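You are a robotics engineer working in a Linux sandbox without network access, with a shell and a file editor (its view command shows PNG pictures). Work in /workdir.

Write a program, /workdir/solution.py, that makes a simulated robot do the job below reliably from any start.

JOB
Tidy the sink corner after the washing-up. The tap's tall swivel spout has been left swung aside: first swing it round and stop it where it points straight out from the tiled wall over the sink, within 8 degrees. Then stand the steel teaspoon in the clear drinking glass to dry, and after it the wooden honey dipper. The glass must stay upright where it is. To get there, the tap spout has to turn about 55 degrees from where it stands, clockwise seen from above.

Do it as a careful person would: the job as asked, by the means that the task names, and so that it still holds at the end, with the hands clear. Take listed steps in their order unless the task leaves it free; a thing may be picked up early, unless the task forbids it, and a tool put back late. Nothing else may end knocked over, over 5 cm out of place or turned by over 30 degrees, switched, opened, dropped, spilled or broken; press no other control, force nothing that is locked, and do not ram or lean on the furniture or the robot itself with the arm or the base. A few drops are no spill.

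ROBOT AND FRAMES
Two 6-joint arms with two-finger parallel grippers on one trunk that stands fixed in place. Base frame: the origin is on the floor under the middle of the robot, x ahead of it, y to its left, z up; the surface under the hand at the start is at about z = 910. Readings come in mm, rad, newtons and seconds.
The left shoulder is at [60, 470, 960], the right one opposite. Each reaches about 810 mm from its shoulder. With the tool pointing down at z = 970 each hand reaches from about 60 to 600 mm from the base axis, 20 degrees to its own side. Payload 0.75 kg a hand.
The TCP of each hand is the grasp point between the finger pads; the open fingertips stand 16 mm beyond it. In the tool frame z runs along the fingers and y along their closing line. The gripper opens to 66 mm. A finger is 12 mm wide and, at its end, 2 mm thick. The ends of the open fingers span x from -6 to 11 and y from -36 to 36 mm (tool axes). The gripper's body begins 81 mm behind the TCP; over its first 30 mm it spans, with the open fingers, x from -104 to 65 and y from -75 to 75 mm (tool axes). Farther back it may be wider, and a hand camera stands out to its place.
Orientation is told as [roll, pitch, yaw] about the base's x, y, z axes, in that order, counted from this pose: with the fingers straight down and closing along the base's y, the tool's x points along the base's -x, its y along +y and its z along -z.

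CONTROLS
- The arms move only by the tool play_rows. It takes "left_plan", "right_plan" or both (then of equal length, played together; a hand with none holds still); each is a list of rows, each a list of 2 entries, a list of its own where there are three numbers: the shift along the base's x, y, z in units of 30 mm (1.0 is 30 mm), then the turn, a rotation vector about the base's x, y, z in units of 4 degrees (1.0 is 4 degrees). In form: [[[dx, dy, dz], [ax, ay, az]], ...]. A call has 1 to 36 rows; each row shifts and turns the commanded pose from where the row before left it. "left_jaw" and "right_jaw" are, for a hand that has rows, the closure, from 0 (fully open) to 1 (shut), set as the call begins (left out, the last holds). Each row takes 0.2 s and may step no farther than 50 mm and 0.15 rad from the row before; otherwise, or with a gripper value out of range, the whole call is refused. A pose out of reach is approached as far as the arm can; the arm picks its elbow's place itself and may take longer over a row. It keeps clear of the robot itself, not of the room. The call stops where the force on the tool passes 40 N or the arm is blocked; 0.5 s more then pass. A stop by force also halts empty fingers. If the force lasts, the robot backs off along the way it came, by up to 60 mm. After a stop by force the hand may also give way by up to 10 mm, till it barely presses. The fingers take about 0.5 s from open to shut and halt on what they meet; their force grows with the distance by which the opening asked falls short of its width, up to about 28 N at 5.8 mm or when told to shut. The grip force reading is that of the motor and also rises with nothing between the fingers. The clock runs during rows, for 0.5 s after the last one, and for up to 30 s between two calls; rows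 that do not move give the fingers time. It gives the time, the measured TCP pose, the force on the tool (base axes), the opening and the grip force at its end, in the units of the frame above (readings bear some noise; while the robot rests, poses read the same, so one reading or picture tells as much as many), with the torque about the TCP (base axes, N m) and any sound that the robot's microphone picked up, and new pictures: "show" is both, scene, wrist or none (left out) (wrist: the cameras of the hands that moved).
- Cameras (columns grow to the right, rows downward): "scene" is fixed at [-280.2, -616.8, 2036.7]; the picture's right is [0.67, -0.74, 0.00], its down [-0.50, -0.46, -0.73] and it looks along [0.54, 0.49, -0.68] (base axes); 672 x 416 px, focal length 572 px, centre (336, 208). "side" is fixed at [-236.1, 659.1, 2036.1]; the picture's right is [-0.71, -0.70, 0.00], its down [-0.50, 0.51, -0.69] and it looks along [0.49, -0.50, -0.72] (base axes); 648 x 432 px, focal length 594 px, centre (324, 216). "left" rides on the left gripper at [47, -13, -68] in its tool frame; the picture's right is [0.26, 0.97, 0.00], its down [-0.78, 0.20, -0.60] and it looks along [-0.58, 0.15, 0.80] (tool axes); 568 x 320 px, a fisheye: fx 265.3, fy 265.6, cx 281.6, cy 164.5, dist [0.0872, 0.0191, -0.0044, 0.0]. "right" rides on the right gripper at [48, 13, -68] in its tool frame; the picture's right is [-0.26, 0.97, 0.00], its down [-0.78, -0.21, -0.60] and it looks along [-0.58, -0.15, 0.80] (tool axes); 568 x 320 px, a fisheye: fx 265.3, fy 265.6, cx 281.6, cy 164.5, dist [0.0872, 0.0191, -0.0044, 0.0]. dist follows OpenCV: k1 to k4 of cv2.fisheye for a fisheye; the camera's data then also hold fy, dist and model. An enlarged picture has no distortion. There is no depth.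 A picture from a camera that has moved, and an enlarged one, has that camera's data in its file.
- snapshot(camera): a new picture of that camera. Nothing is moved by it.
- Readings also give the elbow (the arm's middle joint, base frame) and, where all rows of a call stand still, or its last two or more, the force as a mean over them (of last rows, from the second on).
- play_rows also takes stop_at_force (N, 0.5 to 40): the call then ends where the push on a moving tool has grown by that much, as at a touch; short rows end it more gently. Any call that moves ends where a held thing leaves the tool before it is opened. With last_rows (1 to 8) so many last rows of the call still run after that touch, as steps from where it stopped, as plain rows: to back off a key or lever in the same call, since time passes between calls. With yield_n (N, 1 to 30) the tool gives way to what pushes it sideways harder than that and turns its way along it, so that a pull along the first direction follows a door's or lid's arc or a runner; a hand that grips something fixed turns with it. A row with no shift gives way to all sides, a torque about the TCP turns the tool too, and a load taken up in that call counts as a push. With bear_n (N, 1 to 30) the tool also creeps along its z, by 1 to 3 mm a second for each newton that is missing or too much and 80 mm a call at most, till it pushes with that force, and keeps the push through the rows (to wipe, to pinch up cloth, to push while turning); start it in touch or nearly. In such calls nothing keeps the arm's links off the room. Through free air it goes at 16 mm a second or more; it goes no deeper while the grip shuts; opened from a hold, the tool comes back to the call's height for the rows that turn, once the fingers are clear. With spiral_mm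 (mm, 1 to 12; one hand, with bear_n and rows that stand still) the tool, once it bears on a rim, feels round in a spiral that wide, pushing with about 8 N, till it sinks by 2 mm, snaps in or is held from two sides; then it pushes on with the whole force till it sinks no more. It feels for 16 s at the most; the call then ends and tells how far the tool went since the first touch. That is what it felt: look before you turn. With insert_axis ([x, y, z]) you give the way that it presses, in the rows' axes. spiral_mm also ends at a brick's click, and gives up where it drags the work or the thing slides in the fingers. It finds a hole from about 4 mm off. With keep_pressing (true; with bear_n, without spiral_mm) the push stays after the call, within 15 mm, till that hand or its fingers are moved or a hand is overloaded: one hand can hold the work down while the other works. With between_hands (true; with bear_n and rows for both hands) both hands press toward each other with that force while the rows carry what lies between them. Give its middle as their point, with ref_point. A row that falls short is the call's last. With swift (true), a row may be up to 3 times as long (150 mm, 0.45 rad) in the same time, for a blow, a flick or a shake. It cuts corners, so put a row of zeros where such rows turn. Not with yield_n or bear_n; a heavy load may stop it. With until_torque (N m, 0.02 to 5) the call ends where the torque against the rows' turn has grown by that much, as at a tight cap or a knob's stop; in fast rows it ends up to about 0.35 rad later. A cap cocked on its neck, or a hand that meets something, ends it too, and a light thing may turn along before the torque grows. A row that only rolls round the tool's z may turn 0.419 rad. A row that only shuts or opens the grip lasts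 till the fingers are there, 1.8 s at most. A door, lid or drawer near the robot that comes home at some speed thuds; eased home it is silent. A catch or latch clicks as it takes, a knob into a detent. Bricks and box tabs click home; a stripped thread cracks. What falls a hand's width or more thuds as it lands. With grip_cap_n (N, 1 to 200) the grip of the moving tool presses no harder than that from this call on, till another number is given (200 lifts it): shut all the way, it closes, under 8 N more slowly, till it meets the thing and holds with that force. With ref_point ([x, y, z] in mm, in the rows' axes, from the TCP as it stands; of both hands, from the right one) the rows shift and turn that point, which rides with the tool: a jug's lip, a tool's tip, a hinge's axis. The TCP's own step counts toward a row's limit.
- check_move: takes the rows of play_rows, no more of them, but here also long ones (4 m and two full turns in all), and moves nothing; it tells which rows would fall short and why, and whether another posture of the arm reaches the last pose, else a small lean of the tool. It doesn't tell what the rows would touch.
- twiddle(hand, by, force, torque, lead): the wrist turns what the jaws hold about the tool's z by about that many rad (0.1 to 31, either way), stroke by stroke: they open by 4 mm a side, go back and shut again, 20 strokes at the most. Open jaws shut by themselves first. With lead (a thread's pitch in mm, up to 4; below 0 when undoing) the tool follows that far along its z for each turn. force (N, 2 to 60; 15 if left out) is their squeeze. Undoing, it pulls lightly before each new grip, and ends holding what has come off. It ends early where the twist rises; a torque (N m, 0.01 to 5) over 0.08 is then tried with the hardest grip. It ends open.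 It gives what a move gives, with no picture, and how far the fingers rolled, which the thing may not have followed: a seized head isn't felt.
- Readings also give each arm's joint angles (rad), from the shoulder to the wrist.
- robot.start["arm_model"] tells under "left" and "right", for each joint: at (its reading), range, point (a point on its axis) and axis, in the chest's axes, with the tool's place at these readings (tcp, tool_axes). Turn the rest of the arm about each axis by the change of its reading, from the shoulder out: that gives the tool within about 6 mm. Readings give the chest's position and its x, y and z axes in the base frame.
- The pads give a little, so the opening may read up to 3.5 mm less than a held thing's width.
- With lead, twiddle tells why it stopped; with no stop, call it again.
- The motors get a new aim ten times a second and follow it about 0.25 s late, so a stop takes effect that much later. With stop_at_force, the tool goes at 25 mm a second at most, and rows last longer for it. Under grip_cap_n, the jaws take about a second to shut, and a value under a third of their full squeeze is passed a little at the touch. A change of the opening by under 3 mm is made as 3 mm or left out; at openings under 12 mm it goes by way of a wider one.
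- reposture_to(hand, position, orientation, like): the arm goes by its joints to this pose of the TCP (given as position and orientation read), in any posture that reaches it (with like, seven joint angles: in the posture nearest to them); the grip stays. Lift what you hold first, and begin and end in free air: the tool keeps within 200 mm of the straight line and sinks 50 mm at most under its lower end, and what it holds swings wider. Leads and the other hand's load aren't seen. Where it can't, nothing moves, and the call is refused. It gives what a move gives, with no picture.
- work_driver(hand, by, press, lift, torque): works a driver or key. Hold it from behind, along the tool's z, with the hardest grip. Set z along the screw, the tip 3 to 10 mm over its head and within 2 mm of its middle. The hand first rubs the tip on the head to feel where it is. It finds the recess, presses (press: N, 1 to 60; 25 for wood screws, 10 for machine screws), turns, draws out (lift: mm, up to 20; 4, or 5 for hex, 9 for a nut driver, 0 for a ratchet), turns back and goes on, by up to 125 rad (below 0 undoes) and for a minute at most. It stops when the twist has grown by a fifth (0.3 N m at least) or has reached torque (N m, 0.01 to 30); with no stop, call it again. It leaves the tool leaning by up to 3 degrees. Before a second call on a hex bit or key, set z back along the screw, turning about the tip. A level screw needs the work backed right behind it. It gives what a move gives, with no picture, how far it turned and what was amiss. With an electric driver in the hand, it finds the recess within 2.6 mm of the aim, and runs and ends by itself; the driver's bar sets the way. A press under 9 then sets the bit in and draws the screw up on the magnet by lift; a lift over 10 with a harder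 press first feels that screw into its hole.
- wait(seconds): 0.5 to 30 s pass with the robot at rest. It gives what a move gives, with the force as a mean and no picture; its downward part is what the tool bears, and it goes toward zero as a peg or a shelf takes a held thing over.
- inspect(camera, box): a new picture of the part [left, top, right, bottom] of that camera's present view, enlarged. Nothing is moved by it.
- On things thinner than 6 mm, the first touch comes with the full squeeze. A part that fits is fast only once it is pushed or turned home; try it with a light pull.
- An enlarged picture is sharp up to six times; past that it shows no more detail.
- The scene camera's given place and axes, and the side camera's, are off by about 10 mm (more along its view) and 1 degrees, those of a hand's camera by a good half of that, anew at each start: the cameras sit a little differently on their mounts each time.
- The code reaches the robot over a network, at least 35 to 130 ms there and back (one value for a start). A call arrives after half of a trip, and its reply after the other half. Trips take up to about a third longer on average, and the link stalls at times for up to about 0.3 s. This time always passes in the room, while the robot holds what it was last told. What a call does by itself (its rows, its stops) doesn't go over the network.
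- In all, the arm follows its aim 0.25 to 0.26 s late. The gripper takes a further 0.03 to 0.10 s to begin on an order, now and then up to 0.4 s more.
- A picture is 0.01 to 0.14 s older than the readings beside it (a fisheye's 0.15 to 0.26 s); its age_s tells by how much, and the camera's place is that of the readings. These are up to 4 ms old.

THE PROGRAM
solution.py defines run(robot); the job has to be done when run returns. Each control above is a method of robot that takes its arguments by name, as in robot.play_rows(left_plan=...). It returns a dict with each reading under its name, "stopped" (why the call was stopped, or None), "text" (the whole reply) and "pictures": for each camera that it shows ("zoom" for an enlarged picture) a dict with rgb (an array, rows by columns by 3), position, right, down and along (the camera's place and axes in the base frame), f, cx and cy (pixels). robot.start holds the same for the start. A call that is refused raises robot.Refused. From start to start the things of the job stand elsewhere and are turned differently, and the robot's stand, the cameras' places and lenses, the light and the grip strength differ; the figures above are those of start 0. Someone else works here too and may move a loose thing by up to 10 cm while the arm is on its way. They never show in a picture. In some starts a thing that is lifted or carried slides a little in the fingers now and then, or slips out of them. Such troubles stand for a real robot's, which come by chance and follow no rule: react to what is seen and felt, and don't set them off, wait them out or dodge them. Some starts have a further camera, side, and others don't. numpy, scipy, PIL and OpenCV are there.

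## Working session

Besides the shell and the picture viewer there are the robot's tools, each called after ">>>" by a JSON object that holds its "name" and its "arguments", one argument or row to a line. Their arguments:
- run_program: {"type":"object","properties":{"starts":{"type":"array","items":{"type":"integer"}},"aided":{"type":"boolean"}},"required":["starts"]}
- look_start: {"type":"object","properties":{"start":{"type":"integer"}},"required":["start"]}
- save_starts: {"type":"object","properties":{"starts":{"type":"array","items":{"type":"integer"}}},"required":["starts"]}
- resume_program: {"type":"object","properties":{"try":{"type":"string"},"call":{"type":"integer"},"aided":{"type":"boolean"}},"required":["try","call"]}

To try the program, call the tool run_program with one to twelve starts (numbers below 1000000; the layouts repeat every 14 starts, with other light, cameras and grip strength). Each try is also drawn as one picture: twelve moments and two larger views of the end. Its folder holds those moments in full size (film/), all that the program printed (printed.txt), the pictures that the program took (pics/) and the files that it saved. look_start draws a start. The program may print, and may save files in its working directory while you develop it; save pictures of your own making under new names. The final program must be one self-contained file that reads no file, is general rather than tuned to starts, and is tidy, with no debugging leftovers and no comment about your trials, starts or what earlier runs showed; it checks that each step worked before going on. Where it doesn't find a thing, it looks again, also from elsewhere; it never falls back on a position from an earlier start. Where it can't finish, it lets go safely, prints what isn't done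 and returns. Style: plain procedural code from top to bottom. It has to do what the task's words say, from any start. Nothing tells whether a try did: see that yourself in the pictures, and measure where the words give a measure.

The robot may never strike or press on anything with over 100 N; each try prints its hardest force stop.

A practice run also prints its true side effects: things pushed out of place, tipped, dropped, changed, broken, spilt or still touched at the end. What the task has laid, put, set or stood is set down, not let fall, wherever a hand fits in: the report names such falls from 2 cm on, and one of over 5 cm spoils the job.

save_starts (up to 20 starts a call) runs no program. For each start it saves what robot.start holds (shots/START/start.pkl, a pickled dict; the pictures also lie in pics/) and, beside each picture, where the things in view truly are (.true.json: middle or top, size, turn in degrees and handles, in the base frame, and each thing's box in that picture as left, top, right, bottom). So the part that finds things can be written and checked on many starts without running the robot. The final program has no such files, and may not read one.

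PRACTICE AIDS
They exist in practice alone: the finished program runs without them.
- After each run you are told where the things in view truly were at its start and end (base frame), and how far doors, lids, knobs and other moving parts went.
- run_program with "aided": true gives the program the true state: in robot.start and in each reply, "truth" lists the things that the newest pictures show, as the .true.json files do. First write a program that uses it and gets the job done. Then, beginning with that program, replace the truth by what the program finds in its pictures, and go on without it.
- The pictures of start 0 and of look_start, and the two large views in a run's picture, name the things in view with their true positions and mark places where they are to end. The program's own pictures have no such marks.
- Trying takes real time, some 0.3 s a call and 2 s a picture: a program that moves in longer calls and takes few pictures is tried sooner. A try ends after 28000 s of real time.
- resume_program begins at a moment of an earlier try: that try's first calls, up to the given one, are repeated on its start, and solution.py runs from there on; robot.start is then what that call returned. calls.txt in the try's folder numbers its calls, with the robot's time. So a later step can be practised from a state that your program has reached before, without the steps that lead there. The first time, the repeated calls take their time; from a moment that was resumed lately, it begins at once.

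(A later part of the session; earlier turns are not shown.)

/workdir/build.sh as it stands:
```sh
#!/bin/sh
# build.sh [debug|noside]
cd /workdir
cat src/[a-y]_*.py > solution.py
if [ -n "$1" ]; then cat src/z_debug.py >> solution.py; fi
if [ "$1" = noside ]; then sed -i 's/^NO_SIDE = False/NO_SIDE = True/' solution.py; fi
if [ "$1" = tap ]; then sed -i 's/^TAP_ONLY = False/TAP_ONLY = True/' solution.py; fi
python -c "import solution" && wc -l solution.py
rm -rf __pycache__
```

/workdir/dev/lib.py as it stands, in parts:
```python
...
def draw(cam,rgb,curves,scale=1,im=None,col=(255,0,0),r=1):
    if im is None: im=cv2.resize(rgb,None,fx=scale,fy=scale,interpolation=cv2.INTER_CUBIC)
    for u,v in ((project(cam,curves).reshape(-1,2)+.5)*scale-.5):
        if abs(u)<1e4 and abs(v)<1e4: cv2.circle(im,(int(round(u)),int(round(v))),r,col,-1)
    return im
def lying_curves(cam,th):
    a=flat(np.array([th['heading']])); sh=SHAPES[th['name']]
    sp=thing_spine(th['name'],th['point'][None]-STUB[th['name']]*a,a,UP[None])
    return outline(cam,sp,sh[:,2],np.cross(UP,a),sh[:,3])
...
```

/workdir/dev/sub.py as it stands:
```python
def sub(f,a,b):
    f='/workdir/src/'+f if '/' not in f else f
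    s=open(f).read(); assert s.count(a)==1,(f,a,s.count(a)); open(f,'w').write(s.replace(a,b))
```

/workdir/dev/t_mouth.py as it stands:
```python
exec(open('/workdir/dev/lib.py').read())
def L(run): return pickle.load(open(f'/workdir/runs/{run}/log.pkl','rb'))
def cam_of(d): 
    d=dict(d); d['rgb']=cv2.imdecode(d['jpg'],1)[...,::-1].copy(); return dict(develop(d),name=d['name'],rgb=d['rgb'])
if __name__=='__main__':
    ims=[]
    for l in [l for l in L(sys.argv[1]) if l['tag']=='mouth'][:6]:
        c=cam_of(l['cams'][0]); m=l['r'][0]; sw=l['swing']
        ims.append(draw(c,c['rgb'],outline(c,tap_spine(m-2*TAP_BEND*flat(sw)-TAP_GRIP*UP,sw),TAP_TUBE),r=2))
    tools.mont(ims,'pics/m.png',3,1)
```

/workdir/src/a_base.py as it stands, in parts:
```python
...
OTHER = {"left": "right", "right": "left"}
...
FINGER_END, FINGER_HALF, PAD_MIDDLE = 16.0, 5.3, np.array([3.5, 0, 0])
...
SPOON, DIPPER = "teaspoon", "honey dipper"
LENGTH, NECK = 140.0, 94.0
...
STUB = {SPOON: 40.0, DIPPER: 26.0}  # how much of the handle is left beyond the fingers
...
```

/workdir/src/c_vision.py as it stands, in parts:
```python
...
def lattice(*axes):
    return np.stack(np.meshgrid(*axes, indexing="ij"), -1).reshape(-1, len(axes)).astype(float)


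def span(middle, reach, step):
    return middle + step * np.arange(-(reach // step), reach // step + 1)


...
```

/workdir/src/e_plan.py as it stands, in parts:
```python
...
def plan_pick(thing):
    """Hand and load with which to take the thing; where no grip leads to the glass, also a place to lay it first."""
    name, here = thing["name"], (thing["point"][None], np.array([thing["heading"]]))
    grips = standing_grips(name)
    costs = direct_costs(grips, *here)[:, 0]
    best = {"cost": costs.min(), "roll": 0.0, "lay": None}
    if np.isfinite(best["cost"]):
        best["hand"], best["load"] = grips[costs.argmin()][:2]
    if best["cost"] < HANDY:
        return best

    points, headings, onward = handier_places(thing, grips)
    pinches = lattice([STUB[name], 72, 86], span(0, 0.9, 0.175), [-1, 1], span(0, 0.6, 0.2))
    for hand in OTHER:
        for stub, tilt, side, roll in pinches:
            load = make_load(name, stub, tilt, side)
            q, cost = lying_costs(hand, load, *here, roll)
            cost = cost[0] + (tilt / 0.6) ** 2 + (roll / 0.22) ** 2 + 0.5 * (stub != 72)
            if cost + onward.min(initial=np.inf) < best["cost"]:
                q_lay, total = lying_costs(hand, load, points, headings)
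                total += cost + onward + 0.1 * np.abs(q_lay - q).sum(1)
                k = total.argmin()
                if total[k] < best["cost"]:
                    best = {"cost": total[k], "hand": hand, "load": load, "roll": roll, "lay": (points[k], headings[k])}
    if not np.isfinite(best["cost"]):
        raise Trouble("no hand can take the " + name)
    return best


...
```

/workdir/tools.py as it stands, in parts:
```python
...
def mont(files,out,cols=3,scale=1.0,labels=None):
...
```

>>> {"name": "run_program", "arguments": {
  "starts": [1015,1016,1017,1018,1019,1020,1021]
}}

```text
start 1015: the program ran to its end; ended at 331 s after 336 calls; force stops 0; side effects: none; picture: runs/024_start1015/film.png
truly, at the start (base frame, mm): tap spout middle [733.0, 281.0, 1182.0], turned to 55.0 degrees (shut 0.0, open 60.0); teaspoon middle [402.0, -160.0, 917.0], turned 145.0 degrees; tumbler middle [414.0, -29.0, 956.0], turned -38.0 degrees; honey dipper middle [593.0, -228.0, 922.0], turned -174.0 degrees; tea towel middle [488.0, -373.0, 913.0], its own corners [[313.0, -271.0, 911.0], [316.0, -276.0, 913.0], [322.0, -274.0, 914.0], [327.0, -274.0, 916.0]], 27% lying open; mini oven timer dial middle [411.0, 784.0, 1004.0], turned to 0.0 degrees (shut 0.0, open 270.0)
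truly, at the end (base frame, mm): tap spout middle [700.0, 347.0, 1182.0], turned to -1.5 degrees (shut 0.0, open 60.0); teaspoon middle [427.0, -34.0, 977.0], turned 180.0 degrees; tumbler middle [414.0, -29.0, 956.0], turned -38.0 degrees; honey dipper middle [438.0, -20.0, 990.0], turned -178.0 degrees; tea towel middle [488.0, -373.0, 913.0], its own corners [[313.0, -271.0, 911.0], [316.0, -276.0, 913.0], [322.0, -274.0, 914.0], [327.0, -274.0, 916.0]], 27% lying open; mini oven timer dial middle [411.0, 784.0, 1004.0], turned to 0.0 degrees (shut 0.0, open 270.0)
truly, parts that move: tap spout turns from 0 (shut) to 60 (open) degrees: 55 at the start, -1.5 to 55.1 on the way, -1.5 at the end; mini oven timer dial turns from 0 (shut) to 270 (open) degrees: 0 at the start, 0 to 0 on the way, 0 at the end; mini oven temperature dial turns from 0 (shut) to 270 (open) degrees: 0 at the start, 0 to 0 on the way, 0 at the end; tap lever turns from 0 (shut) to 40 (open) degrees: 0 at the start, 0 to 0 on the way, 0 at the end; washing-up liquid pump slides from 0 (shut) to 13 (open) mm: -0 at the start, -0 to -0 on the way, -0 at the end; sink unit cupboard door turns from 0 (shut) to 94 (open) degrees: 0 at the start, 0 to 0 on the way, 0 at the end
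Done.

start 1016: the program ran to its end; ended at 310 s after 343 calls; force stops 0; side effects: none; picture: runs/024_start1016/film.png
truly, at the start (base frame, mm): tap spout middle [733.0, 231.0, 1182.0], turned to 55.0 degrees (shut 0.0, open 60.0); teaspoon middle [294.0, -25.0, 917.0], turned 6.0 degrees; tumbler middle [455.0, -24.0, 956.0], turned 44.0 degrees; honey dipper middle [399.0, -233.0, 922.0], turned 50.0 degrees; mini oven temperature dial middle [411.0, 733.0, 1102.0], turned to 0.0 degrees (shut 0.0, open 270.0); tea towel middle [488.0, -423.0, 913.0], its own corners [[313.0, -321.0, 911.0], [316.0, -326.0, 913.0], [322.0, -324.0, 914.0], [327.0, -324.0, 916.0]], 27% lying open; mini oven timer dial middle [411.0, 733.0, 1004.0], turned to 0.0 degrees (shut 0.0, open 270.0)
truly, at the end (base frame, mm): tap spout middle [700.0, 296.0, 1182.0], turned to -0.5 degrees (shut 0.0, open 60.0); teaspoon middle [451.0, -12.0, 978.0], turned -85.0 degrees; tumbler middle [455.0, -24.0, 956.0], turned 45.0 degrees; honey dipper middle [470.0, -2.0, 991.0], turned -114.0 degrees; mini oven temperature dial middle [411.0, 733.0, 1102.0], turned to 0.0 degrees (shut 0.0, open 270.0); tea towel middle [488.0, -423.0, 913.0], its own corners [[313.0, -321.0, 911.0], [316.0, -326.0, 913.0], [322.0, -324.0, 914.0], [327.0, -324.0, 916.0]], 27% lying open; mini oven timer dial middle [411.0, 733.0, 1004.0], turned to 0.0 degrees (shut 0.0, open 270.0)
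truly, parts that move: tap spout turns from 0 (shut) to 60 (open) degrees: 55 at the start, -0.5 to 55.1 on the way, -0.5 at the end; mini oven temperature dial turns from 0 (shut) to 270 (open) degrees: 0 at the start, 0 to 0 on the way, 0 at the end; mini oven timer dial turns from 0 (shut) to 270 (open) degrees: 0 at the start, 0 to 0 on the way, 0 at the end; tap lever turns from 0 (shut) to 40 (open) degrees: 0 at the start, 0 to 0 on the way, 0 at the end; washing-up liquid pump slides from 0 (shut) to 13 (open) mm: -0 at the start, -0 to -0 on the way, -0 at the end; sink unit cupboard door turns from 0 (shut) to 94 (open) degrees: 0 at the start, 0 to 0 on the way, 0 at the end
Trying again: the honey dipper is not where it was seen
Done.

start 1017: the program ran to its end; ended at 272 s after 303 calls; force stops 0; side effects: none; picture: runs/024_start1017/film.png
truly, at the start (base frame, mm): tap spout middle [733.0, 281.0, 1182.0], turned to 55.0 degrees (shut 0.0, open 60.0); teaspoon middle [312.0, -31.0, 917.0], turned -163.0 degrees; tumbler middle [503.0, -9.0, 956.0], turned -1.0 degrees; honey dipper middle [395.0, -106.0, 922.0], turned -10.0 degrees; tea towel middle [488.0, -373.0, 913.0], its own corners [[313.0, -271.0, 911.0], [316.0, -276.0, 913.0], [322.0, -274.0, 914.0], [327.0, -274.0, 916.0]], 27% lying open; mini oven timer dial middle [411.0, 784.0, 1004.0], turned to 0.0 degrees (shut 0.0, open 270.0)
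truly, at the end (base frame, mm): tap spout middle [700.0, 346.0, 1182.0], turned to -0.7 degrees (shut 0.0, open 60.0); teaspoon middle [515.0, -6.0, 977.0], turned -173.0 degrees; tumbler middle [503.0, -9.0, 956.0], turned -1.0 degrees; honey dipper middle [498.0, 17.0, 990.0], turned -39.0 degrees; tea towel middle [488.0, -373.0, 913.0], its own corners [[313.0, -271.0, 911.0], [316.0, -276.0, 913.0], [322.0, -274.0, 914.0], [327.0, -274.0, 916.0]], 27% lying open; mini oven timer dial middle [411.0, 784.0, 1004.0], turned to 0.0 degrees (shut 0.0, open 270.0)
truly, parts that move: tap spout turns from 0 (shut) to 60 (open) degrees: 55 at the start, -2.4 to 55.2 on the way, -0.7 at the end; mini oven timer dial turns from 0 (shut) to 270 (open) degrees: 0 at the start, 0 to 0 on the way, 0 at the end; tap lever turns from 0 (shut) to 40 (open) degrees: 0 at the start, 0 to 0 on the way, 0 at the end; washing-up liquid pump slides from 0 (shut) to 13 (open) mm: -0 at the start, -0 to -0 on the way, -0 at the end
Done.

start 1018: the program ran to its end; ended at 550 s after 544 calls; force stops 0; side effects: none; picture: runs/024_start1018/film.png
truly, at the start (base frame, mm): tap spout middle [733.0, 281.0, 1182.0], turned to 55.0 degrees (shut 0.0, open 60.0); teaspoon middle [282.0, -126.0, 917.0], turned 4.0 degrees; tumbler middle [484.0, -88.0, 956.0], turned 82.0 degrees; honey dipper middle [452.0, -167.0, 922.0], turned 173.0 degrees; tea towel middle [488.0, -373.0, 913.0], its own corners [[313.0, -271.0, 911.0], [316.0, -276.0, 913.0], [322.0, -274.0, 914.0], [327.0, -274.0, 916.0]], 27% lying open; mini oven temperature dial middle [411.0, 784.0, 1102.0], turned to 0.0 degrees (shut 0.0, open 270.0); mini oven timer dial middle [411.0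, 784.0, 1004.0], turned to 0.0 degrees (shut 0.0, open 270.0)
truly, at the end (base frame, mm): tap spout middle [700.0, 346.0, 1182.0], turned to -0.9 degrees (shut 0.0, open 60.0); teaspoon middle [493.0, -98.0, 977.0], turned 143.0 degrees; tumbler middle [484.0, -88.0, 956.0], turned 82.0 degrees; honey dipper middle [510.0, -83.0, 990.0], turned 168.0 degrees; tea towel middle [488.0, -373.0, 913.0], its own corners [[313.0, -271.0, 911.0], [316.0, -276.0, 913.0], [322.0, -274.0, 914.0], [327.0, -274.0, 916.0]], 27% lying open; mini oven temperature dial middle [411.0, 784.0, 1102.0], turned to 0.0 degrees (shut 0.0, open 270.0); mini oven timer dial middle [411.0, 784.0, 1004.0], turned to 0.0 degrees (shut 0.0, open 270.0)
truly, parts that move: tap spout turns from 0 (shut) to 60 (open) degrees: 55 at the start, -0.9 to 55 on the way, -0.9 at the end; mini oven temperature dial turns from 0 (shut) to 270 (open) degrees: 0 at the start, 0 to 0 on the way, 0 at the end; mini oven timer dial turns from 0 (shut) to 270 (open) degrees: 0 at the start, 0 to 0 on the way, 0 at the end; tap lever turns from 0 (shut) to 40 (open) degrees: 0 at the start, 0 to 0 on the way, 0 at the end; washing-up liquid pump slides from 0 (shut) to 13 (open) mm: -0 at the start, -0 to -0 on the way, -0 at the end
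Trying again: the fingers missed the honey dipper
Trying again: the fingers missed the honey dipper
Trying again: the honey dipper is not where it was seen
Trying again: the fingers missed the honey dipper
Done.

start 1019: the program ran to its end; ended at 326 s after 351 calls; force stops 0; side effects: none; picture: runs/024_start1019/film.png
truly, at the start (base frame, mm): tap spout middle [733.0, 281.0, 1182.0], turned to 55.0 degrees (shut 0.0, open 60.0); teaspoon middle [369.0, -137.0, 917.0], turned -169.0 degrees; tumbler middle [352.0, 31.0, 956.0], turned 19.0 degrees; honey dipper middle [521.0, -162.0, 922.0], turned -134.0 degrees; tea towel middle [488.0, -373.0, 913.0], its own corners [[313.0, -271.0, 911.0], [316.0, -276.0, 913.0], [322.0, -274.0, 914.0], [327.0, -274.0, 916.0]], 27% lying open; mini oven temperature dial middle [411.0, 784.0, 1102.0], turned to 0.0 degrees (shut 0.0, open 270.0); mini oven timer dial middle [411.0, 784.0, 1004.0], turned to 0.0 degrees (shut 0.0, open 270.0)
truly, at the end (base frame, mm): tap spout middle [700.0, 346.0, 1182.0], turned to -0.9 degrees (shut 0.0, open 60.0); teaspoon middle [366.0, 33.0, 978.0], turned -148.0 degrees; tumbler middle [352.0, 31.0, 956.0], turned 19.0 degrees; honey dipper middle [373.0, 48.0, 990.0], turned -178.0 degrees; tea towel middle [488.0, -373.0, 913.0], its own corners [[313.0, -271.0, 911.0], [316.0, -276.0, 913.0], [322.0, -274.0, 914.0], [327.0, -274.0, 916.0]], 27% lying open; mini oven temperature dial middle [411.0, 784.0, 1102.0], turned to 0.0 degrees (shut 0.0, open 270.0); mini oven timer dial middle [411.0, 784.0, 1004.0], turned to 0.0 degrees (shut 0.0, open 270.0)
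truly, parts that move: tap spout turns from 0 (shut) to 60 (open) degrees: 55 at the start, -0.9 to 55.4 on the way, -0.9 at the end; mini oven temperature dial turns from 0 (shut) to 270 (open) degrees: 0 at the start, 0 to 0 on the way, 0 at the end; mini oven timer dial turns from 0 (shut) to 270 (open) degrees: 0 at the start, 0 to 0 on the way, 0 at the end; tap lever turns from 0 (shut) to 40 (open) degrees: 0 at the start, 0 to 0 on the way, 0 at the end; washing-up liquid pump slides from 0 (shut) to 13 (open) mm: -0 at the start, -0 to -0 on the way, -0 at the end; sink unit cupboard door turns from 0 (shut) to 94 (open) degrees: 0 at the start, 0 to 0 on the way, 0 at the end
Done.

start 1020: the program ran to its end; ended at 297 s after 276 calls; force stops 0; side effects: none; picture: runs/024_start1020/film.png
truly, at the start (base frame, mm): tap spout middle [733.0, 281.0, 1182.0], turned to 55.0 degrees (shut 0.0, open 60.0); teaspoon middle [362.0, -90.0, 917.0], turned -177.0 degrees; tumbler middle [507.0, 24.0, 956.0], turned 116.0 degrees; honey dipper middle [548.0, -193.0, 922.0], turned 38.0 degrees; tea towel middle [488.0, -373.0, 913.0], its own corners [[313.0, -271.0, 911.0], [316.0, -276.0, 913.0], [322.0, -274.0, 914.0], [327.0, -274.0, 916.0]], 27% lying open; mini oven temperature dial middle [411.0, 784.0, 1102.0], turned to 0.0 degrees (shut 0.0, open 270.0); mini oven timer dial middle [411.0, 784.0, 1004.0], turned to 0.0 degrees (shut 0.0, open 270.0)
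truly, at the end (base frame, mm): tap spout middle [700.0, 347.0, 1182.0], turned to -1.4 degrees (shut 0.0, open 60.0); teaspoon middle [520.0, 24.0, 977.0], turned 175.0 degrees; tumbler middle [507.0, 24.0, 956.0], turned 116.0 degrees; honey dipper middle [514.0, -5.0, 990.0], turned 77.0 degrees; tea towel middle [488.0, -373.0, 913.0], its own corners [[313.0, -271.0, 911.0], [316.0, -276.0, 913.0], [322.0, -274.0, 914.0], [327.0, -274.0, 916.0]], 27% lying open; mini oven temperature dial middle [411.0, 784.0, 1102.0], turned to 0.0 degrees (shut 0.0, open 270.0); mini oven timer dial middle [411.0, 784.0, 1004.0], turned to 0.0 degrees (shut 0.0, open 270.0)
truly, parts that move: tap spout turns from 0 (shut) to 60 (open) degrees: 55 at the start, -3 to 55 on the way, -1.4 at the end; mini oven temperature dial turns from 0 (shut) to 270 (open) degrees: 0 at the start, 0 to 0 on the way, 0 at the end; mini oven timer dial turns from 0 (shut) to 270 (open) degrees: 0 at the start, 0 to 0 on the way, 0 at the end; tap lever turns from 0 (shut) to 40 (open) degrees: 0 at the start, 0 to 0 on the way, 0 at the end; washing-up liquid pump slides from 0 (shut) to 13 (open) mm: -0 at the start, -0 to -0 on the way, -0 at the end
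Done.

start 1021: the program ran to its end; ended at 361 s after 396 calls; force stops 0; side effects: none; picture: runs/024_start1021/film.png
truly, at the start (base frame, mm): tap spout middle [733.0, 331.0, 1182.0], turned to 55.0 degrees (shut 0.0, open 60.0); teaspoon middle [292.0, -1.0, 917.0], turned -129.0 degrees; tumbler middle [586.0, 61.0, 956.0], turned -44.0 degrees; honey dipper middle [508.0, -103.0, 922.0], turned 108.0 degrees; tea towel middle [488.0, -323.0, 913.0], its own corners [[313.0, -221.0, 911.0], [316.0, -226.0, 913.0], [322.0, -224.0, 914.0], [327.0, -224.0, 916.0]], 27% lying open; mini oven timer dial middle [411.0, 833.0, 1004.0], turned to 0.0 degrees (shut 0.0, open 270.0)
truly, at the end (base frame, mm): tap spout middle [700.0, 391.0, 1182.0], turned to 3.2 degrees (shut 0.0, open 60.0); teaspoon middle [581.0, 48.0, 977.0], turned 46.0 degrees; tumbler middle [586.0, 61.0, 956.0], turned -44.0 degrees; honey dipper middle [561.0, 45.0, 987.0], turned 61.0 degrees; tea towel middle [488.0, -323.0, 913.0], its own corners [[313.0, -221.0, 911.0], [316.0, -226.0, 913.0], [322.0, -224.0, 914.0], [327.0, -224.0, 916.0]], 27% lying open; mini oven timer dial middle [411.0, 833.0, 1004.0], turned to 0.0 degrees (shut 0.0, open 270.0)
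truly, parts that move: tap spout turns from 0 (shut) to 60 (open) degrees: 55 at the start, 3.2 to 55.3 on the way, 3.2 at the end; mini oven timer dial turns from 0 (shut) to 270 (open) degrees: 0 at the start, 0 to 0 on the way, 0 at the end; tap lever turns from 0 (shut) to 40 (open) degrees: 0 at the start, 0 to 0 on the way, 0 at the end; washing-up liquid pump slides from 0 (shut) to 13 (open) mm: -0 at the start, -0 to -0 on the way, -0 at the end; mini oven temperature dial turns from 0 (shut) to 270 (open) degrees: 0 at the start, 0 to 0 on the way, 0 at the end
Done.
```

View /workdir/runs/024_start1018/film.png

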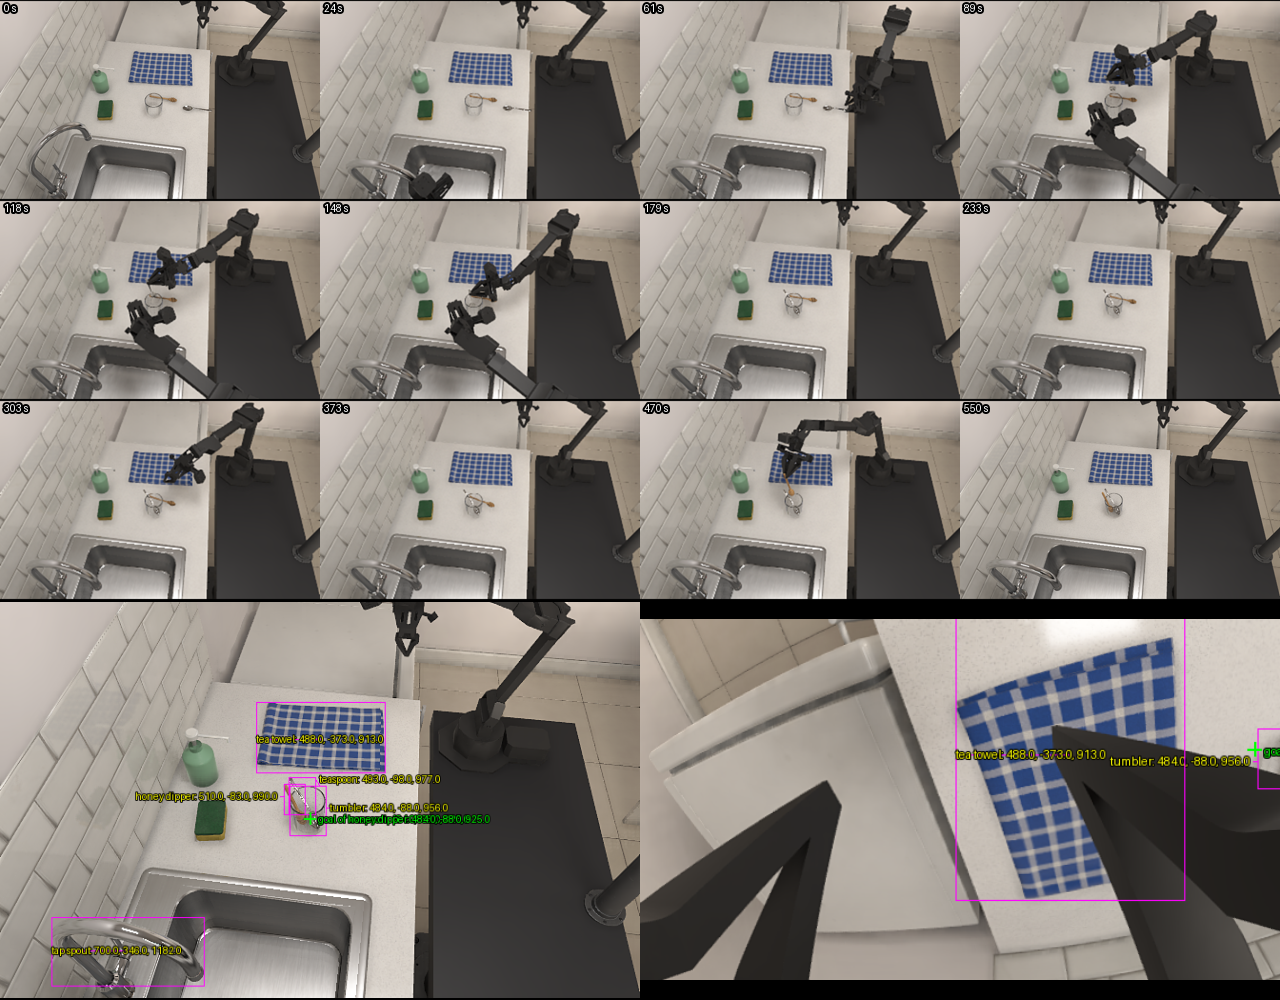

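```bash
cd /workdir && cp solution.py sol_024_clean.py.txt; ls runs/024_start1018 runs/024_start1018/pics | head -20; ls runs/024_start1018/pics | wc -l; sed -n 195,260p runs/024_start1018/calls.txt | cut -c1-170
```

```text
runs/024_start1018:
calls.txt
film
film.png
pics
printed.txt
solution.py

runs/024_start1018/pics:
000_left.json
000_left.png
000_right.json
000_right.png
000_scene.json
000_scene.png
000_side.json
000_side.png
001_zoom.json
001_zoom.png
002_zoom.json
476
195 197.0 s play_rows
196 197.1 s inspect
197 199.0 s play_rows
198 200.5 s play_rows
199 201.5 s play_rows
200 201.6 s inspect
201 202.8 s play_rows
202 203.8 s play_rows
203 204.6 s play_rows
204 204.7 s inspect
205 206.4 s play_rows
206 207.2 s play_rows
207 208.1 s play_rows
208 208.9 s play_rows
209 209.7 s play_rows
210 210.5 s play_rows
211 211.3 s play_rows
212 212.2 s play_rows
213 213.0 s play_rows
214 213.8 s play_rows
215 214.6 s play_rows
216 215.4 s play_rows
217 216.2 s play_rows
218 217.1 s play_rows
219 218.1 s play_rows
220 218.9 s play_rows
221 219.7 s play_rows
222 221.3 s play_rows
223 222.7 s play_rows
224 224.5 s play_rows
225 225.7 s play_rows
226 232.9 s play_rows
227 234.0 s play_rows
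228 235.4 s play_rows
229 235.5 s inspect
230 235.7 s inspect
231 235.9 s inspect
232 236.1 s inspect
233 236.3 s inspect
234 236.6 s inspect
235 236.8 s inspect
236 237.1 s inspect
237 237.3 s inspect
238 237.5 s inspect
239 237.7 s inspect
240 237.9 s inspect
241 251.4 s play_rows
242 252.3 s play_rows
243 252.4 s inspect
244 254.2 s play_rows
245 255.7 s play_rows
246 256.7 s play_rows
247 257.5 s play_rows
248 258.3 s play_rows
249 258.4 s inspect
250 259.5 s play_rows
251 260.3 s play_rows
252 260.4 s inspect
253 262.2 s play_rows
254 263.0 s play_rows
255 263.9 s play_rows
256 264.7 s play_rows
257 265.5 s play_rows
258 266.3 s play_rows
259 267.1 s play_rows
260 267.9 s play_rows
```

```bash
cd /workdir && ./build.sh debug && cat dev/brief.sh dev/t_sink.py
```

```text
1560 solution.py
#!/bin/sh
# brief.sh run : notes without the routine lines
grep -v -E '^ *[0-9]+ #[0-9]+   (tap|glass|swing|mouth|fine|lying (tea|hon) (scene|side))' runs/$1/notes.txt | sed -e "s/'//g" -e 's/  */ /g' -e 's/\[ /[/g' -e 's/ \]/]/g' -e 's/\.0\b//g' -e 's/\.00\b//g' -e 's/ (the readings.*measured one//' -e 's/ glass \[[0-9., -]*\]$//' | cut -c1-${2:-250}
import sys,os,pickle,numpy as np
np.set_printoptions(precision=1,suppress=True,linewidth=250)
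for run in sorted(os.listdir('/workdir/runs')):
    if not any(run.startswith(a) for a in sys.argv[2:]) or not os.path.exists(f'/workdir/runs/{run}/log.pkl'): continue
    for l in pickle.load(open(f'/workdir/runs/{run}/log.pkl','rb')):
        if l['tag']=='sink' and l['step']==float(sys.argv[1]):
            z=np.array([s['p'][2] for s in l['steps']]); f=np.array([s['f'][2] for s in l['steps']])
            print(run[4:],'#%d'%l['k'],l['hand'][0],'B' if l['r'] else '-','left %.0f'%(z[-1]-l['goal'][2]-(25 if l['step']==3 else 0)),'dz',' '.join('%.1f'%v for v in -np.diff(z)),'| f',' '.join('%.0f'%v for v in f))
```

>>> {"name": "run_program", "arguments": {
  "starts": [1018],
  "aided": true
}}

```text
start 1018: the program ran to its end; ended at 552 s after 537 calls; force stops 0; side effects: none; picture: runs/025_start1018/film.png
truly, at the start (base frame, mm): tap spout middle [733.0, 281.0, 1182.0], turned to 55.0 degrees (shut 0.0, open 60.0); teaspoon middle [282.0, -126.0, 917.0], turned 4.0 degrees; tumbler middle [484.0, -88.0, 956.0], turned 82.0 degrees; honey dipper middle [452.0, -167.0, 922.0], turned 173.0 degrees; tea towel middle [488.0, -373.0, 913.0], its own corners [[313.0, -271.0, 911.0], [316.0, -276.0, 913.0], [322.0, -274.0, 914.0], [327.0, -274.0, 916.0]], 27% lying open; mini oven temperature dial middle [411.0, 784.0, 1102.0], turned to 0.0 degrees (shut 0.0, open 270.0); mini oven timer dial middle [411.0, 784.0, 1004.0], turned to 0.0 degrees (shut 0.0, open 270.0)
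truly, at the end (base frame, mm): tap spout middle [700.0, 344.0, 1182.0], turned to 1.1 degrees (shut 0.0, open 60.0); teaspoon middle [496.0, -74.0, 979.0], turned -172.0 degrees; tumbler middle [483.0, -87.0, 956.0], turned 82.0 degrees; honey dipper middle [510.0, -86.0, 990.0], turned 176.0 degrees; tea towel middle [488.0, -373.0, 913.0], its own corners [[313.0, -271.0, 911.0], [316.0, -276.0, 913.0], [322.0, -274.0, 914.0], [327.0, -274.0, 916.0]], 27% lying open; mini oven temperature dial middle [411.0, 784.0, 1102.0], turned to 0.0 degrees (shut 0.0, open 270.0); mini oven timer dial middle [411.0, 784.0, 1004.0], turned to 0.0 degrees (shut 0.0, open 270.0)
truly, parts that move: tap spout turns from 0 (shut) to 60 (open) degrees: 55 at the start, -2.3 to 55 on the way, 1.1 at the end; mini oven temperature dial turns from 0 (shut) to 270 (open) degrees: 0 at the start, 0 to 0 on the way, 0 at the end; mini oven timer dial turns from 0 (shut) to 270 (open) degrees: 0 at the start, 0 to 0 on the way, 0 at the end; tap lever turns from 0 (shut) to 40 (open) degrees: 0 at the start, 0 to 0 on the way, 0 at the end; washing-up liquid pump slides from 0 (shut) to 13 (open) mm: -0 at the start, -0 to -0 on the way, -0 at the end
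Trying again: the fingers missed the honey dipper
Trying again: the fingers missed the honey dipper
Trying again: the fingers missed the honey dipper
Trying again: the honey dipper is not where it was seen
Done.
```

```bash
cd /workdir && dev/brief.sh 025_start1018 200 | sed -n '/PLAN honey/,$p' | head -70; python dev/t_sink.py 3 025
```

```text
 170 #173 PLAN honey dipper right cost 6.82 tilt -30.08 side -1 stub 86 roll 0 lay (array([376.5, -175.3, 910.]), np.float64(1.9634954084936207))
 187 #176 lying hon right err [-5.6 22.] 1 sure 0.87
 193 #182 lying hon right close err [-10.9 9.3] -0 sure 0.63
 195 #185 lying hon right close err [-11.2 10.7] -0 sure 0.61
 208 #200 touch [0.5 0.9 -1.7] [-3.5, 0, 8.8]
 210 #201 shut 15.20 30
 210 #201 PRINT Trying again: the fingers missed the honey dipper
 224 #219 PLAN honey dipper right cost 8.19 tilt -30.08 side -1 stub 86 roll 0.20 lay (array([347.8, -173.7, 910.]), np.float64(1.9634954084936207))
 241 #222 lying hon right err [-3.9 20.2] -1 sure 0.84
 245 #226 lying hon right close err [-18.3 7.6] -2 sure 0.53
 248 #229 lying hon right close err [-10.6 7.8] -2 sure 0.52
 261 #244 touch [0.2 0.2 -1.5] [-9.1, -8.5, 8]
 264 #247 shut 14.60 30.10
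 264 #247 PRINT Trying again: the fingers missed the honey dipper
 278 #265 PLAN honey dipper right cost 8.33 tilt -30.08 side -1 stub 86 roll 0.20 lay (array([375.5, -205.3, 910.]), np.float64(2.748893571891069))
 295 #268 lying hon right err [-3.8 18.4] -1 sure 0.82
 299 #272 lying hon right close err [-14.4 7.8] -2 sure 0.59
 302 #276 lying hon right close err [-12.8 8.] -2 sure 0.59
 317 #292 touch [-0. 0.2 -2.7] [-5.9, -3.8, 9.2]
 321 #295 shut 16.30 29.90
 321 #295 PRINT Trying again: the fingers missed the honey dipper
 334 #313 PLAN honey dipper right cost 8.19 tilt 10.03 side 1 stub 26 roll 0.20 lay (array([378. , -204.8, 910.]), np.float64(2.748893571891069))
 346 #316 lying hon right err [4.9 14.7] 1 sure 0.86
 346 #316 PRINT Trying again: the honey dipper is not where it was seen
 351 #340 PLAN honey dipper right cost 7.92 tilt 10.03 side 1 stub 26 roll 0.20 lay (array([381.5, -160.9, 910.]), np.float64(1.9634954084936207))
 370 #343 lying hon right err [3.2 14.2] 2 sure 0.87
 375 #347 lying hon right close err [7.7 -1.3] 1 sure 0.86
 378 #351 lying hon right close err [8.3 1.3] 1 sure 0.78
 388 #363 touch [0.1 -0.3 4.1] [-4.6, -1.9, 2.4]
 392 #366 shut 7.40 29.60
 409 #381 touch [1.4 1. 4.3] [3.4, 3.5, 9.1]
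 413 #384 LAID
 419 #397 PLAN honey dipper right cost 0.77 tilt 20 side 1 stub 26 roll 0 lay None
 431 #400 lying hon right err [-7.5 11.7] -0 sure 0.80
 438 #407 lying hon right close err [-1.8 -2.] -1 sure 0.87
 440 #411 lying hon right close err [-0.8 -2.2] -1 sure 0.82
 453 #425 touch [1.4 0.3 6.5] [-0.3, -0.6, 8.5]
 454 #426 shut 7.60 29.90
 472 #439 held 7.40 [scene 0.73, side 0.82, left 0.65] sure [66. 63. 30.] d [8.4 14.8 0.7] stub 18.20 turn 3 tip [16.3 20.5 146.1] mid [25.9 28.1 215.2] true [23. 24. 212.] tilt 84 yaw -138 z [1051, 1
 472 #439 STOOD [] [24. 49. 27.] hd 179 mid [15.1 6.5 66.2] true [13. 1. 67.] tilt 54 yaw 179 z [916, 1038]
 472 #439 SPOT [10.5 -9. 0.] lean 9@20 err 3 pitch 25 short [0.] room [2.7] cost 0.67
 486 #449 sink 12 [-0.8 -0.7 0.6] [4.3, 7.2, 4.9]
 486 #456 held 7.40 [scene 0.72, side 0.51, left 0.64] sure [65. 58. 68.] d [1.7 -3.8 -3.4] stub 19.91 turn 1 tip [14. -12.2 107.8] mid [23.4 -9.2 177.2] true [19. -8. 177.] tilt 86 yaw -174 z [1016, 
 492 #466 held 7.40 [scene 0.71, side 0.57, left 0.62] sure [69. 66. 47.] d [-3.3 1.5 3.6] stub 19.01 turn 0 tip [7.8 -7.3 111.3] mid [18.3 -3.7 180.6] true [18. -4. 178.] tilt 84 yaw -171 z [1017, 11
 495 #474 held 7.40 [scene 0.70, side 0.58, left 0.62] sure [60. 59. 76.] d [3.5 1.4 -0.5] stub 17.72 turn 1 tip [13.2 -9.3 108.7] mid [23.6 -4.1 177.9] true [19. -4. 177.] tilt 84 yaw -169 z [1016, 1
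 511 #490 sink 5 [0.4 0.6 0.8] [0.4, 2.3, 6.3]
 511 #497 held 7.40 [scene 0.71, side 0.39, left 0.57] sure [55. 76.] d [-0.2 -3.4 -3.7] stub 15.71 turn 3 tip [10.7 -16.7 30.6] mid [20.9 -8.8 99.6] true [18. -2. 104.] tilt 85 yaw -171 z [944, 1085]
 518 #503 sink 4 [-0.1 -0.1 -0.2] [1.1, 1.6, 5.2]
 518 #510 held 7.40 [scene 0.53, side 0.52, left 0.59] sure [54. 69. 68.] d [-0.9 5.7 5.8] stub 17.66 turn 5 tip [10. 2.6 13.8] mid [20. 4.7 83.2] true [18. 3. 83.] tilt 86 yaw -175 z [922, 1064]
 525 #515 sink 4 blocked [-0.2 3.3 2.5] [6, 11.1, 11.7]
 525 #522 held 7.40 [scene 0.54, side 0.55, left 0.58] sure [57. 66. 76.] d [0.3 -1.8 0.] stub 17.15 turn 2 tip [9.3 2. 9.4] mid [19.9 0.9 78.8] true [18. 1. 81.] tilt 86 yaw 167 z [920, 1062]
 540 #535 STOOD [scene 0.75, side 0.83, left 0.60] [65. 72. 55.] hd -177 mid [29. 2.8 78.2] true [27. 1. 80.] tilt 79 yaw 176 z [918, 1062]
 552 #537 PRINT Done.
 552 #537 END real 986 cpu 110 rss 333 true [13. 13. 69.] tilt 56 yaw -172 z [917, 1040] glass [483, -87] | true [27. 1. 80.] tilt 79 yaw 176 z [918, 1062]
start1018 #66 r B left -1 dz 1.7 1.5 1.9 0.9 1.3 2.5 1.8 3.7 3.2 1.7 0.1 0.1 | f 2 2 4 2 4 6 6 6 6 6 9 15 19
start1018 #199 r B left -2 dz 1.5 3.1 2.0 2.8 2.2 3.2 4.1 1.2 0.6 0.3 | f -1 1 4 6 5 6 6 4 7 12 14
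start1018 #243 r B left -2 dz 1.3 1.0 2.4 3.4 3.3 3.2 1.2 0.2 0.1 | f 0 5 5 6 6 6 6 11 11 14
start1018 #291 r B left -3 dz -0.0 3.3 1.2 3.2 3.5 3.5 2.3 0.3 0.1 | f -2 3 4 6 7 6 6 7 11 14
start1018 #362 r B left 4 dz 0.3 0.8 3.1 4.4 2.8 0.5 0.1 | f 5 5 4 6 4 4 7 12
start1018 #380 r B left 4 dz 3.5 1.3 1.7 2.8 3.0 2.8 0.7 -0.0 | f -2 2 6 6 8 6 6 16 18
start1018 #424 r B left 6 dz 3.0 2.8 3.0 1.5 2.1 0.1 0.1 | f -0 2 3 5 6 12 15 17
```

```bash
cd /workdir && cat dev/t_plan2.py; grep -h "PLAN" runs/01[3-9]*/notes.txt runs/020*/notes.txt | grep -v "lay None" | awk '{print $4,$5,$6,$7,$8,$9,$10,$11,$12,$13,$14,$15,$16,$17}' | sed 's/cost [0-9.]*//' | sort | uniq -c | sort -rn | head -30
```

```text
exec(open('/workdir/dev/lib.py').read())
class Rb: pass
NATURAL='nat' in sys.argv
def world(y0,g):
    rb=Rb(); rb.start=tools.start(0); setup(rb)
    S.update(wall=830.,tap=(np.array([778,y0,910.]),np.pi),glass=g,posts={'glass':[(g[0],g[1],40,1002)],'by':[(768,y0-540,58,1080)]+[(708+a,y0-400+b,18,945) for a in(-18,18) for b in(-35,0,35)]})
    global find_bare
    def find_bare(thing):
        def f(P):
            x,y=P[...,0],P[...,1]
            towel=np.hypot(np.maximum(np.maximum(313-x,x-661),0),np.maximum(y-(y0-600),0))
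            sink=np.hypot(np.maximum(315-x,0),np.maximum(y0-275-y,0))
            return np.min([x-225,670-x,towel,sink],0)
        return f
def thing_at(n,c,h):
    th=dict(name=n,heading=h,point=np.r_[c[:2],910]+(STUB[n]-70)*flat(h),cam=None)
    S['posts'][n]=[(x,y,14,934) for x,y,z in lying_spine(th)[::3]]
    return th
def stand_spoon(st):
    ahead=unit(-st['hanging']*LEVEL); tip=st['spot']+7*UP
    if NATURAL: tip=7*UP-30*ahead
    a=unit(34*ahead+92*UP-tip)
    S['stood']=tip+(140-SHAPES[SPOON][:,:1])*a
    S['posts']['stood']=[(x,y,5,z) for x,y,z in S['glass']+S['stood'] if z>1000]
    del S['posts'][SPOON]
def trial(y0,g,cs,hs,cd,hd,verbose=True):
    world(y0,np.r_[g[:2],910]); ths=[thing_at(SPOON,cs,hs),thing_at(DIPPER,cd,hd)]; out=[]
    for th in ths:
        t0=time.time(); n=th['name']; txt=''; kind=''
        for k in range(3):
            try: pl=plan_pick(th)
            except Trouble as e: txt+=' NONE'; kind+='X'; pl=None; break
            l=pl['load']; txt+=f" [{pl['hand'][0]} c{pl['cost']:.1f} t{np.degrees(l['tilt']):.0f} s{np.sign(l['along'][0]):.0f} st{l['stub']:.0f} r{np.degrees(pl['roll']):.0f}"
            if pl['lay'] is None: kind+='d'; break
            kind+='R' if pl['roll'] else 'r'
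            txt+=f" lay {(pl['lay'][0]-th['point'])[:2]} {np.degrees(wrap(pl['lay'][1]-th['heading'])):.0f}]"
            th=thing_at(n,pl['lay'][0]-(STUB[n]-70)*flat(pl['lay'][1]),pl['lay'][1])
        ahead=flat(0.)
        if pl is not None:
            st=plan_stand(pl['hand'],pl['load']); z=st['R'][:,2]; ahead=unit(z*[1,1,0])
            txt+=f" stand c{st['cost']:.1f} hd{np.degrees(np.arctan2(z[1],z[0])):.0f} pitch{np.degrees(-np.arcsin(z[2])):.0f} spot{st['spot'][:2].round()} lean{np.degrees(np.arccos(-st['hanging'][2])):.0f}@{np.degrees(np.arctan2(-st['hanging'][1],-st['hanging'][0])):.0f} room{best_spots(n,st['hanging'][None],np.zeros(3))[1].round()}]"
            last=dict(S['last']); q=np.zeros(7); q[ACTIVE]=st['q_over']; S['last']=dict(last,**{pl['hand']+'_joint angles':q})
            try: plan_watch(OTHER[pl['hand']],st,[])
            except Trouble: txt+=' NOWATCH'; kind+='W'
            S['last']=last
        if n==SPOON: stand_spoon(st if pl else dict(hanging=np.array([.2,0,-1]),spot=np.zeros(3)))
        if verbose: print('   ',n[:3],txt,round(time.time()-t0,1))
        out.append(kind)
    return out
if __name__=='__main__':
  for s in range(14):
    T=tools.truth(s); print(s)
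    trial(T['tap spout']['pivot'][1],T['tumbler']['centre'],T[SPOON]['centre'],np.radians(T[SPOON]['yaw']),T[DIPPER]['centre'],np.radians(T[DIPPER]['yaw']))
      4 honey dipper right  tilt -20.05 side 1.00 stub 72.00 roll 0.00 lay
      3 honey dipper right  tilt -30.08 side -1.00 stub 86.00 roll 0.00 lay
      2 honey dipper right  tilt -30.08 side -1.00 stub 72.00 roll 0.00 lay
      1 honey dipper right  tilt 30.08 side -1.00 stub 24.00 roll -0.20 lay
      1 honey dipper right  tilt -30.08 side 1.00 stub 86.00 roll 0.20 lay
      1 honey dipper right  tilt -10.03 side 1.00 stub 72.00 roll 0.00 lay
```

```bash
cd /workdir && for f in $(grep -l "tilt -30.08.*stub 86" runs/0*/notes.txt); do echo $f; grep -A8 "tilt -30.08.*stub 86" $f | grep -E "PLAN|shut|close|PRINT|LAID" | cut -c1-110; done | head -50
cat > /tmp/e.py <<'EOF'
exec(open('dev/sub.py').read())
sub('e_plan.py','''    pinches = lattice([STUB[name], 72, 86], span(0, 0.9, 0.175), [-1, 1], span(0, 0.6, 0.2))
    for hand in OTHER:
        for stub, tilt, side, roll in pinches:
''','''    pinches = lattice([STUB[name], 56, 72, 86], span(0, 0.9, 0.175), [-1, 1], span(0, 0.6, 0.2))
    off_head = pinches[:, 0] + FINGER_HALF + 12 * np.tan(0.28 - pinches[:, 1]) < NECK
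    for hand in OTHER:
        for stub, tilt, side, roll in pinches[off_head]:
''')
EOF
export OMP_NUM_THREADS=1; python dev/t_plan2.py > /tmp/before.txt; python /tmp/e.py; python dev/t_plan2.py > /tmp/after.txt; grep -n lay /tmp/before.txt; echo; grep -nE "lay|NONE" /tmp/after.txt
```

```text
runs/013_start10/notes.txt
  171 #183 PLAN honey dipper right cost 7.50 tilt -30.08 side -1.00 stub 86.00 roll 0.00 lay (array([ 391.2, -
  193 #190   lying hon right close err [-27.   10.3] 2 sure 0.71
  196 #193   lying hon right close err [-40.9  10. ] 1 sure 0.72
  197 #195   lying hon right close err [-48.   11.1] 1 sure 0.70
  214 #214   shut 21.70 32.60
  214 #214 PRINT Trying again: the fingers missed the honey dipper
  228 #232 PLAN honey dipper right cost 8.14 tilt -30.08 side 1.00 stub 86.00 roll 0.20 lay (array([ 363.1, -1
  247 #240   lying hon right close err [-0.4 -1.6] 0 sure 0.91
  249 #243   lying hon right close err [ 1.5 -2. ] -0 sure 0.91
  263 #257   shut 5.70 33.60
  286 #278 LAID
runs/016_start38/notes.txt
  264 #229 PLAN honey dipper right cost 8.00 tilt -30.08 side -1.00 stub 86.00 roll 0.00 lay (array([372.9, -4
  284 #236   lying hon right close err [-15.6   3. ] 0 sure 0.68
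  287 #240   lying hon right close err [-15.6   4.3] 0 sure 0.62
  303 #258   shut 15.50 33.40
  324 #276 LAID
runs/020_start52/notes.txt
  167 #177 PLAN honey dipper right cost 6.90 tilt -30.08 side -1.00 stub 86.00 roll 0.00 lay (array([ 377., -1
  186 #184   lying hon right close err [-9.3 10.7] 0 sure 0.66
  190 #188   lying hon right close err [-6.8  9.4] -1 sure 0.63
  204 #203   shut 6.00 29.30
  227 #223 LAID
runs/025_start1018/notes.txt
  170 #173 PLAN honey dipper right cost 6.82 tilt -30.08 side -1.00 stub 86.00 roll 0.00 lay (array([ 376.5, -
  193 #182   lying hon right close err [-10.9   9.3] -0 sure 0.63
  195 #185   lying hon right close err [-11.2  10.7] -0 sure 0.61
  210 #201   shut 15.20 30.00
  210 #201 PRINT Trying again: the fingers missed the honey dipper
  224 #219 PLAN honey dipper right cost 8.19 tilt -30.08 side -1.00 stub 86.00 roll 0.20 lay (array([ 347.8, -
  245 #226   lying hon right close err [-18.3   7.6] -2 sure 0.53
  248 #229   lying hon right close err [-10.6   7.8] -2 sure 0.52
  264 #247   shut 14.60 30.10
  264 #247 PRINT Trying again: the fingers missed the honey dipper
  278 #265 PLAN honey dipper right cost 8.33 tilt -30.08 side -1.00 stub 86.00 roll 0.20 lay (array([ 375.5, -
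  299 #272   lying hon right close err [-14.4   7.8] -2 sure 0.59
  302 #276   lying hon right close err [-12.8   8. ] -2 sure 0.59
  321 #295   shut 16.30 29.90
  321 #295 PRINT Trying again: the fingers missed the honey dipper
24:    hon  [r c6.8 t-20 s1 st72 r0 lay [-210.   30.] -28] [r c1.5 t15 s-1 st26 r0 stand c1.2 hd14 pitch23 spot[ -6. -18.] lean14@-20 room[-1.]] 4.3
33:    hon  [r c7.3 t-30 s-1 st86 r0 lay [-120.  -30.] -16] [r c1.5 t20 s1 st26 r0 stand c1.0 hd71 pitch28 spot[-18.   0.] lean14@100 room[-1.]] 3.8
36:    hon  [r c6.3 t-10 s1 st72 r0 lay [-180.    0.] -1] [r c1.6 t10 s1 st26 r0 stand c1.2 hd98 pitch19 spot[-16. -10.] lean14@120 room[-1.]] 5.2

24:    hon  [r c6.8 t-20 s1 st72 r0 lay [-210.   30.] -28] [r c1.5 t15 s-1 st26 r0 stand c1.2 hd14 pitch23 spot[ -6. -18.] lean14@-20 room[-1.]] 4.7
33:    hon  [r c7.9 t-30 s-1 st72 r11 lay [-120.  -30.] -16] [r c1.5 t20 s1 st26 r0 stand c1.0 hd71 pitch28 spot[-18.   0.] lean14@100 room[-1.]] 4.8
36:    hon  [r c6.3 t-10 s1 st72 r0 lay [-180.    0.] -1] [r c1.6 t10 s1 st26 r0 stand c1.2 hd98 pitch19 spot[-16. -10.] lean14@120 room[-1.]] 4.0
```

```bash
cd /workdir && for f in $(grep -l "stub 72" runs/01[3-9]*/notes.txt runs/02*/notes.txt); do echo $f; grep -A12 "PLAN.*stub 72" $f | grep -E "PLAN|shut|right|PRINT|LAID" | cut -c1-90; done | head -60
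cat > dev/t_close.py <<'EOF'
__name__='x'
exec(open('/workdir/dev/t_mouth.py').read())
ims=[]
for l in L(sys.argv[1]):
    if l['tag']=='lying' and l['cams'][0]['name'] in OTHER and l['r']['name']==DIPPER:
        c=cam_of(l['cams'][0]); im=draw(c,c['rgb'],lying_curves(c,l['r']),r=3)
        ims.append(cv2.resize(im,(330,330),interpolation=cv2.INTER_AREA))
tools.mont(ims[:int(sys.argv[2])],'pics/m.png',4,1)
EOF
python dev/t_close.py 025_start1018 8
```

```text
runs/016_start39/notes.txt
  142 #143 PLAN honey dipper right cost 5.56 tilt -10.03 side 1.00 stub 72.00 roll 0.00 la
  155 #146   lying hon right  err [ 5.4 -2.4] 2 sure 0.87
  159 #151   lying hon right close err [8.7 6.8] 3 sure 0.63
  161 #154   lying hon right close err [11.3  7.4] 3 sure 0.57
  174 #168   shut 6.50 25.90
  195 #189 LAID
  200 #199 PLAN honey dipper right cost 1.11 tilt 10.00 side 1.00 stub 24.00 roll 0.00 lay
  211 #202   lying hon right  err [10.6 -2.7] 3 sure 0.89
runs/017_start35/notes.txt
  283 #293 PLAN honey dipper right cost 6.33 tilt -20.05 side 1.00 stub 72.00 roll 0.00 la
  301 #296   lying hon right  err [28.5  5.8] 2 sure 0.74
  301 #296 PRINT Trying again: the honey dipper is not where it was seen
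  305 #332 PLAN honey dipper right cost 6.73 tilt -30.08 side -1.00 stub 72.00 roll 0.00 l
  337 #335   lying hon right  err [7.1 0.3] 2 sure 0.85
  343 #342   lying hon right close err [ 7.4 11.2] 3 sure 0.66
  345 #344   lying hon right close err [-4.9  9.7] 4 sure 0.65
  347 #347   lying hon right close err [-9.8  8.5] 4 sure 0.65
  357 #357   shut 0.00 17.50
  357 #357 PRINT Trying again: the fingers missed the honey dipper
  371 #380 PLAN honey dipper right cost 6.78 tilt -30.08 side -1.00 stub 72.00 roll 0.00 l
  392 #383   lying hon right  err [12.3 -3.7] -1 sure 0.82
  398 #389   lying hon right close err [-5.5  4.1] 1 sure 0.67
  402 #393   lying hon right close err [-8.6  2.5] -0 sure 0.66
  419 #412   shut 6.30 21.70
  440 #430 LAID
runs/018_start35/notes.txt
  356 #405 PLAN honey dipper right cost 6.33 tilt -20.05 side 1.00 stub 72.00 roll 0.00 la
  373 #408   lying hon right  err [17.3  5.9] 1 sure 0.83
  378 #413   lying hon right close err [26.6  7.8] 1 sure 0.61
  380 #416   lying hon right close err [27.5  6.7] -0 sure 0.53
  392 #428   shut 7.00 21.80
  414 #448 LAID
runs/019_start49/notes.txt
  146 #175 PLAN honey dipper right cost 6.04 tilt -20.05 side 1.00 stub 72.00 roll 0.00 la
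  157 #178   lying hon right  err [9.8 3.2] 1 sure 0.84
  162 #183   lying hon right close err [9.7 5.7] -0 sure 0.53
  173 #196   shut 6.50 24.10
  194 #215 LAID
  199 #228 PLAN honey dipper right cost 0.70 tilt 20.00 side 1.00 stub 24.00 roll 0.00 lay
runs/020_start53/notes.txt
  150 #161 PLAN honey dipper right cost 5.82 tilt -20.05 side 1.00 stub 72.00 roll 0.00 la
  160 #164   lying hon right  err [ 4.2 -5.5] 3 sure 0.88
  165 #169   lying hon right close err [6.9 1.4] 3 sure 0.56
  180 #185   shut 6.50 32.90
  204 #207 LAID
  209 #222 PLAN honey dipper right cost 0.86 tilt 10.00 side 1.00 stub 26.00 roll 0.00 lay
```

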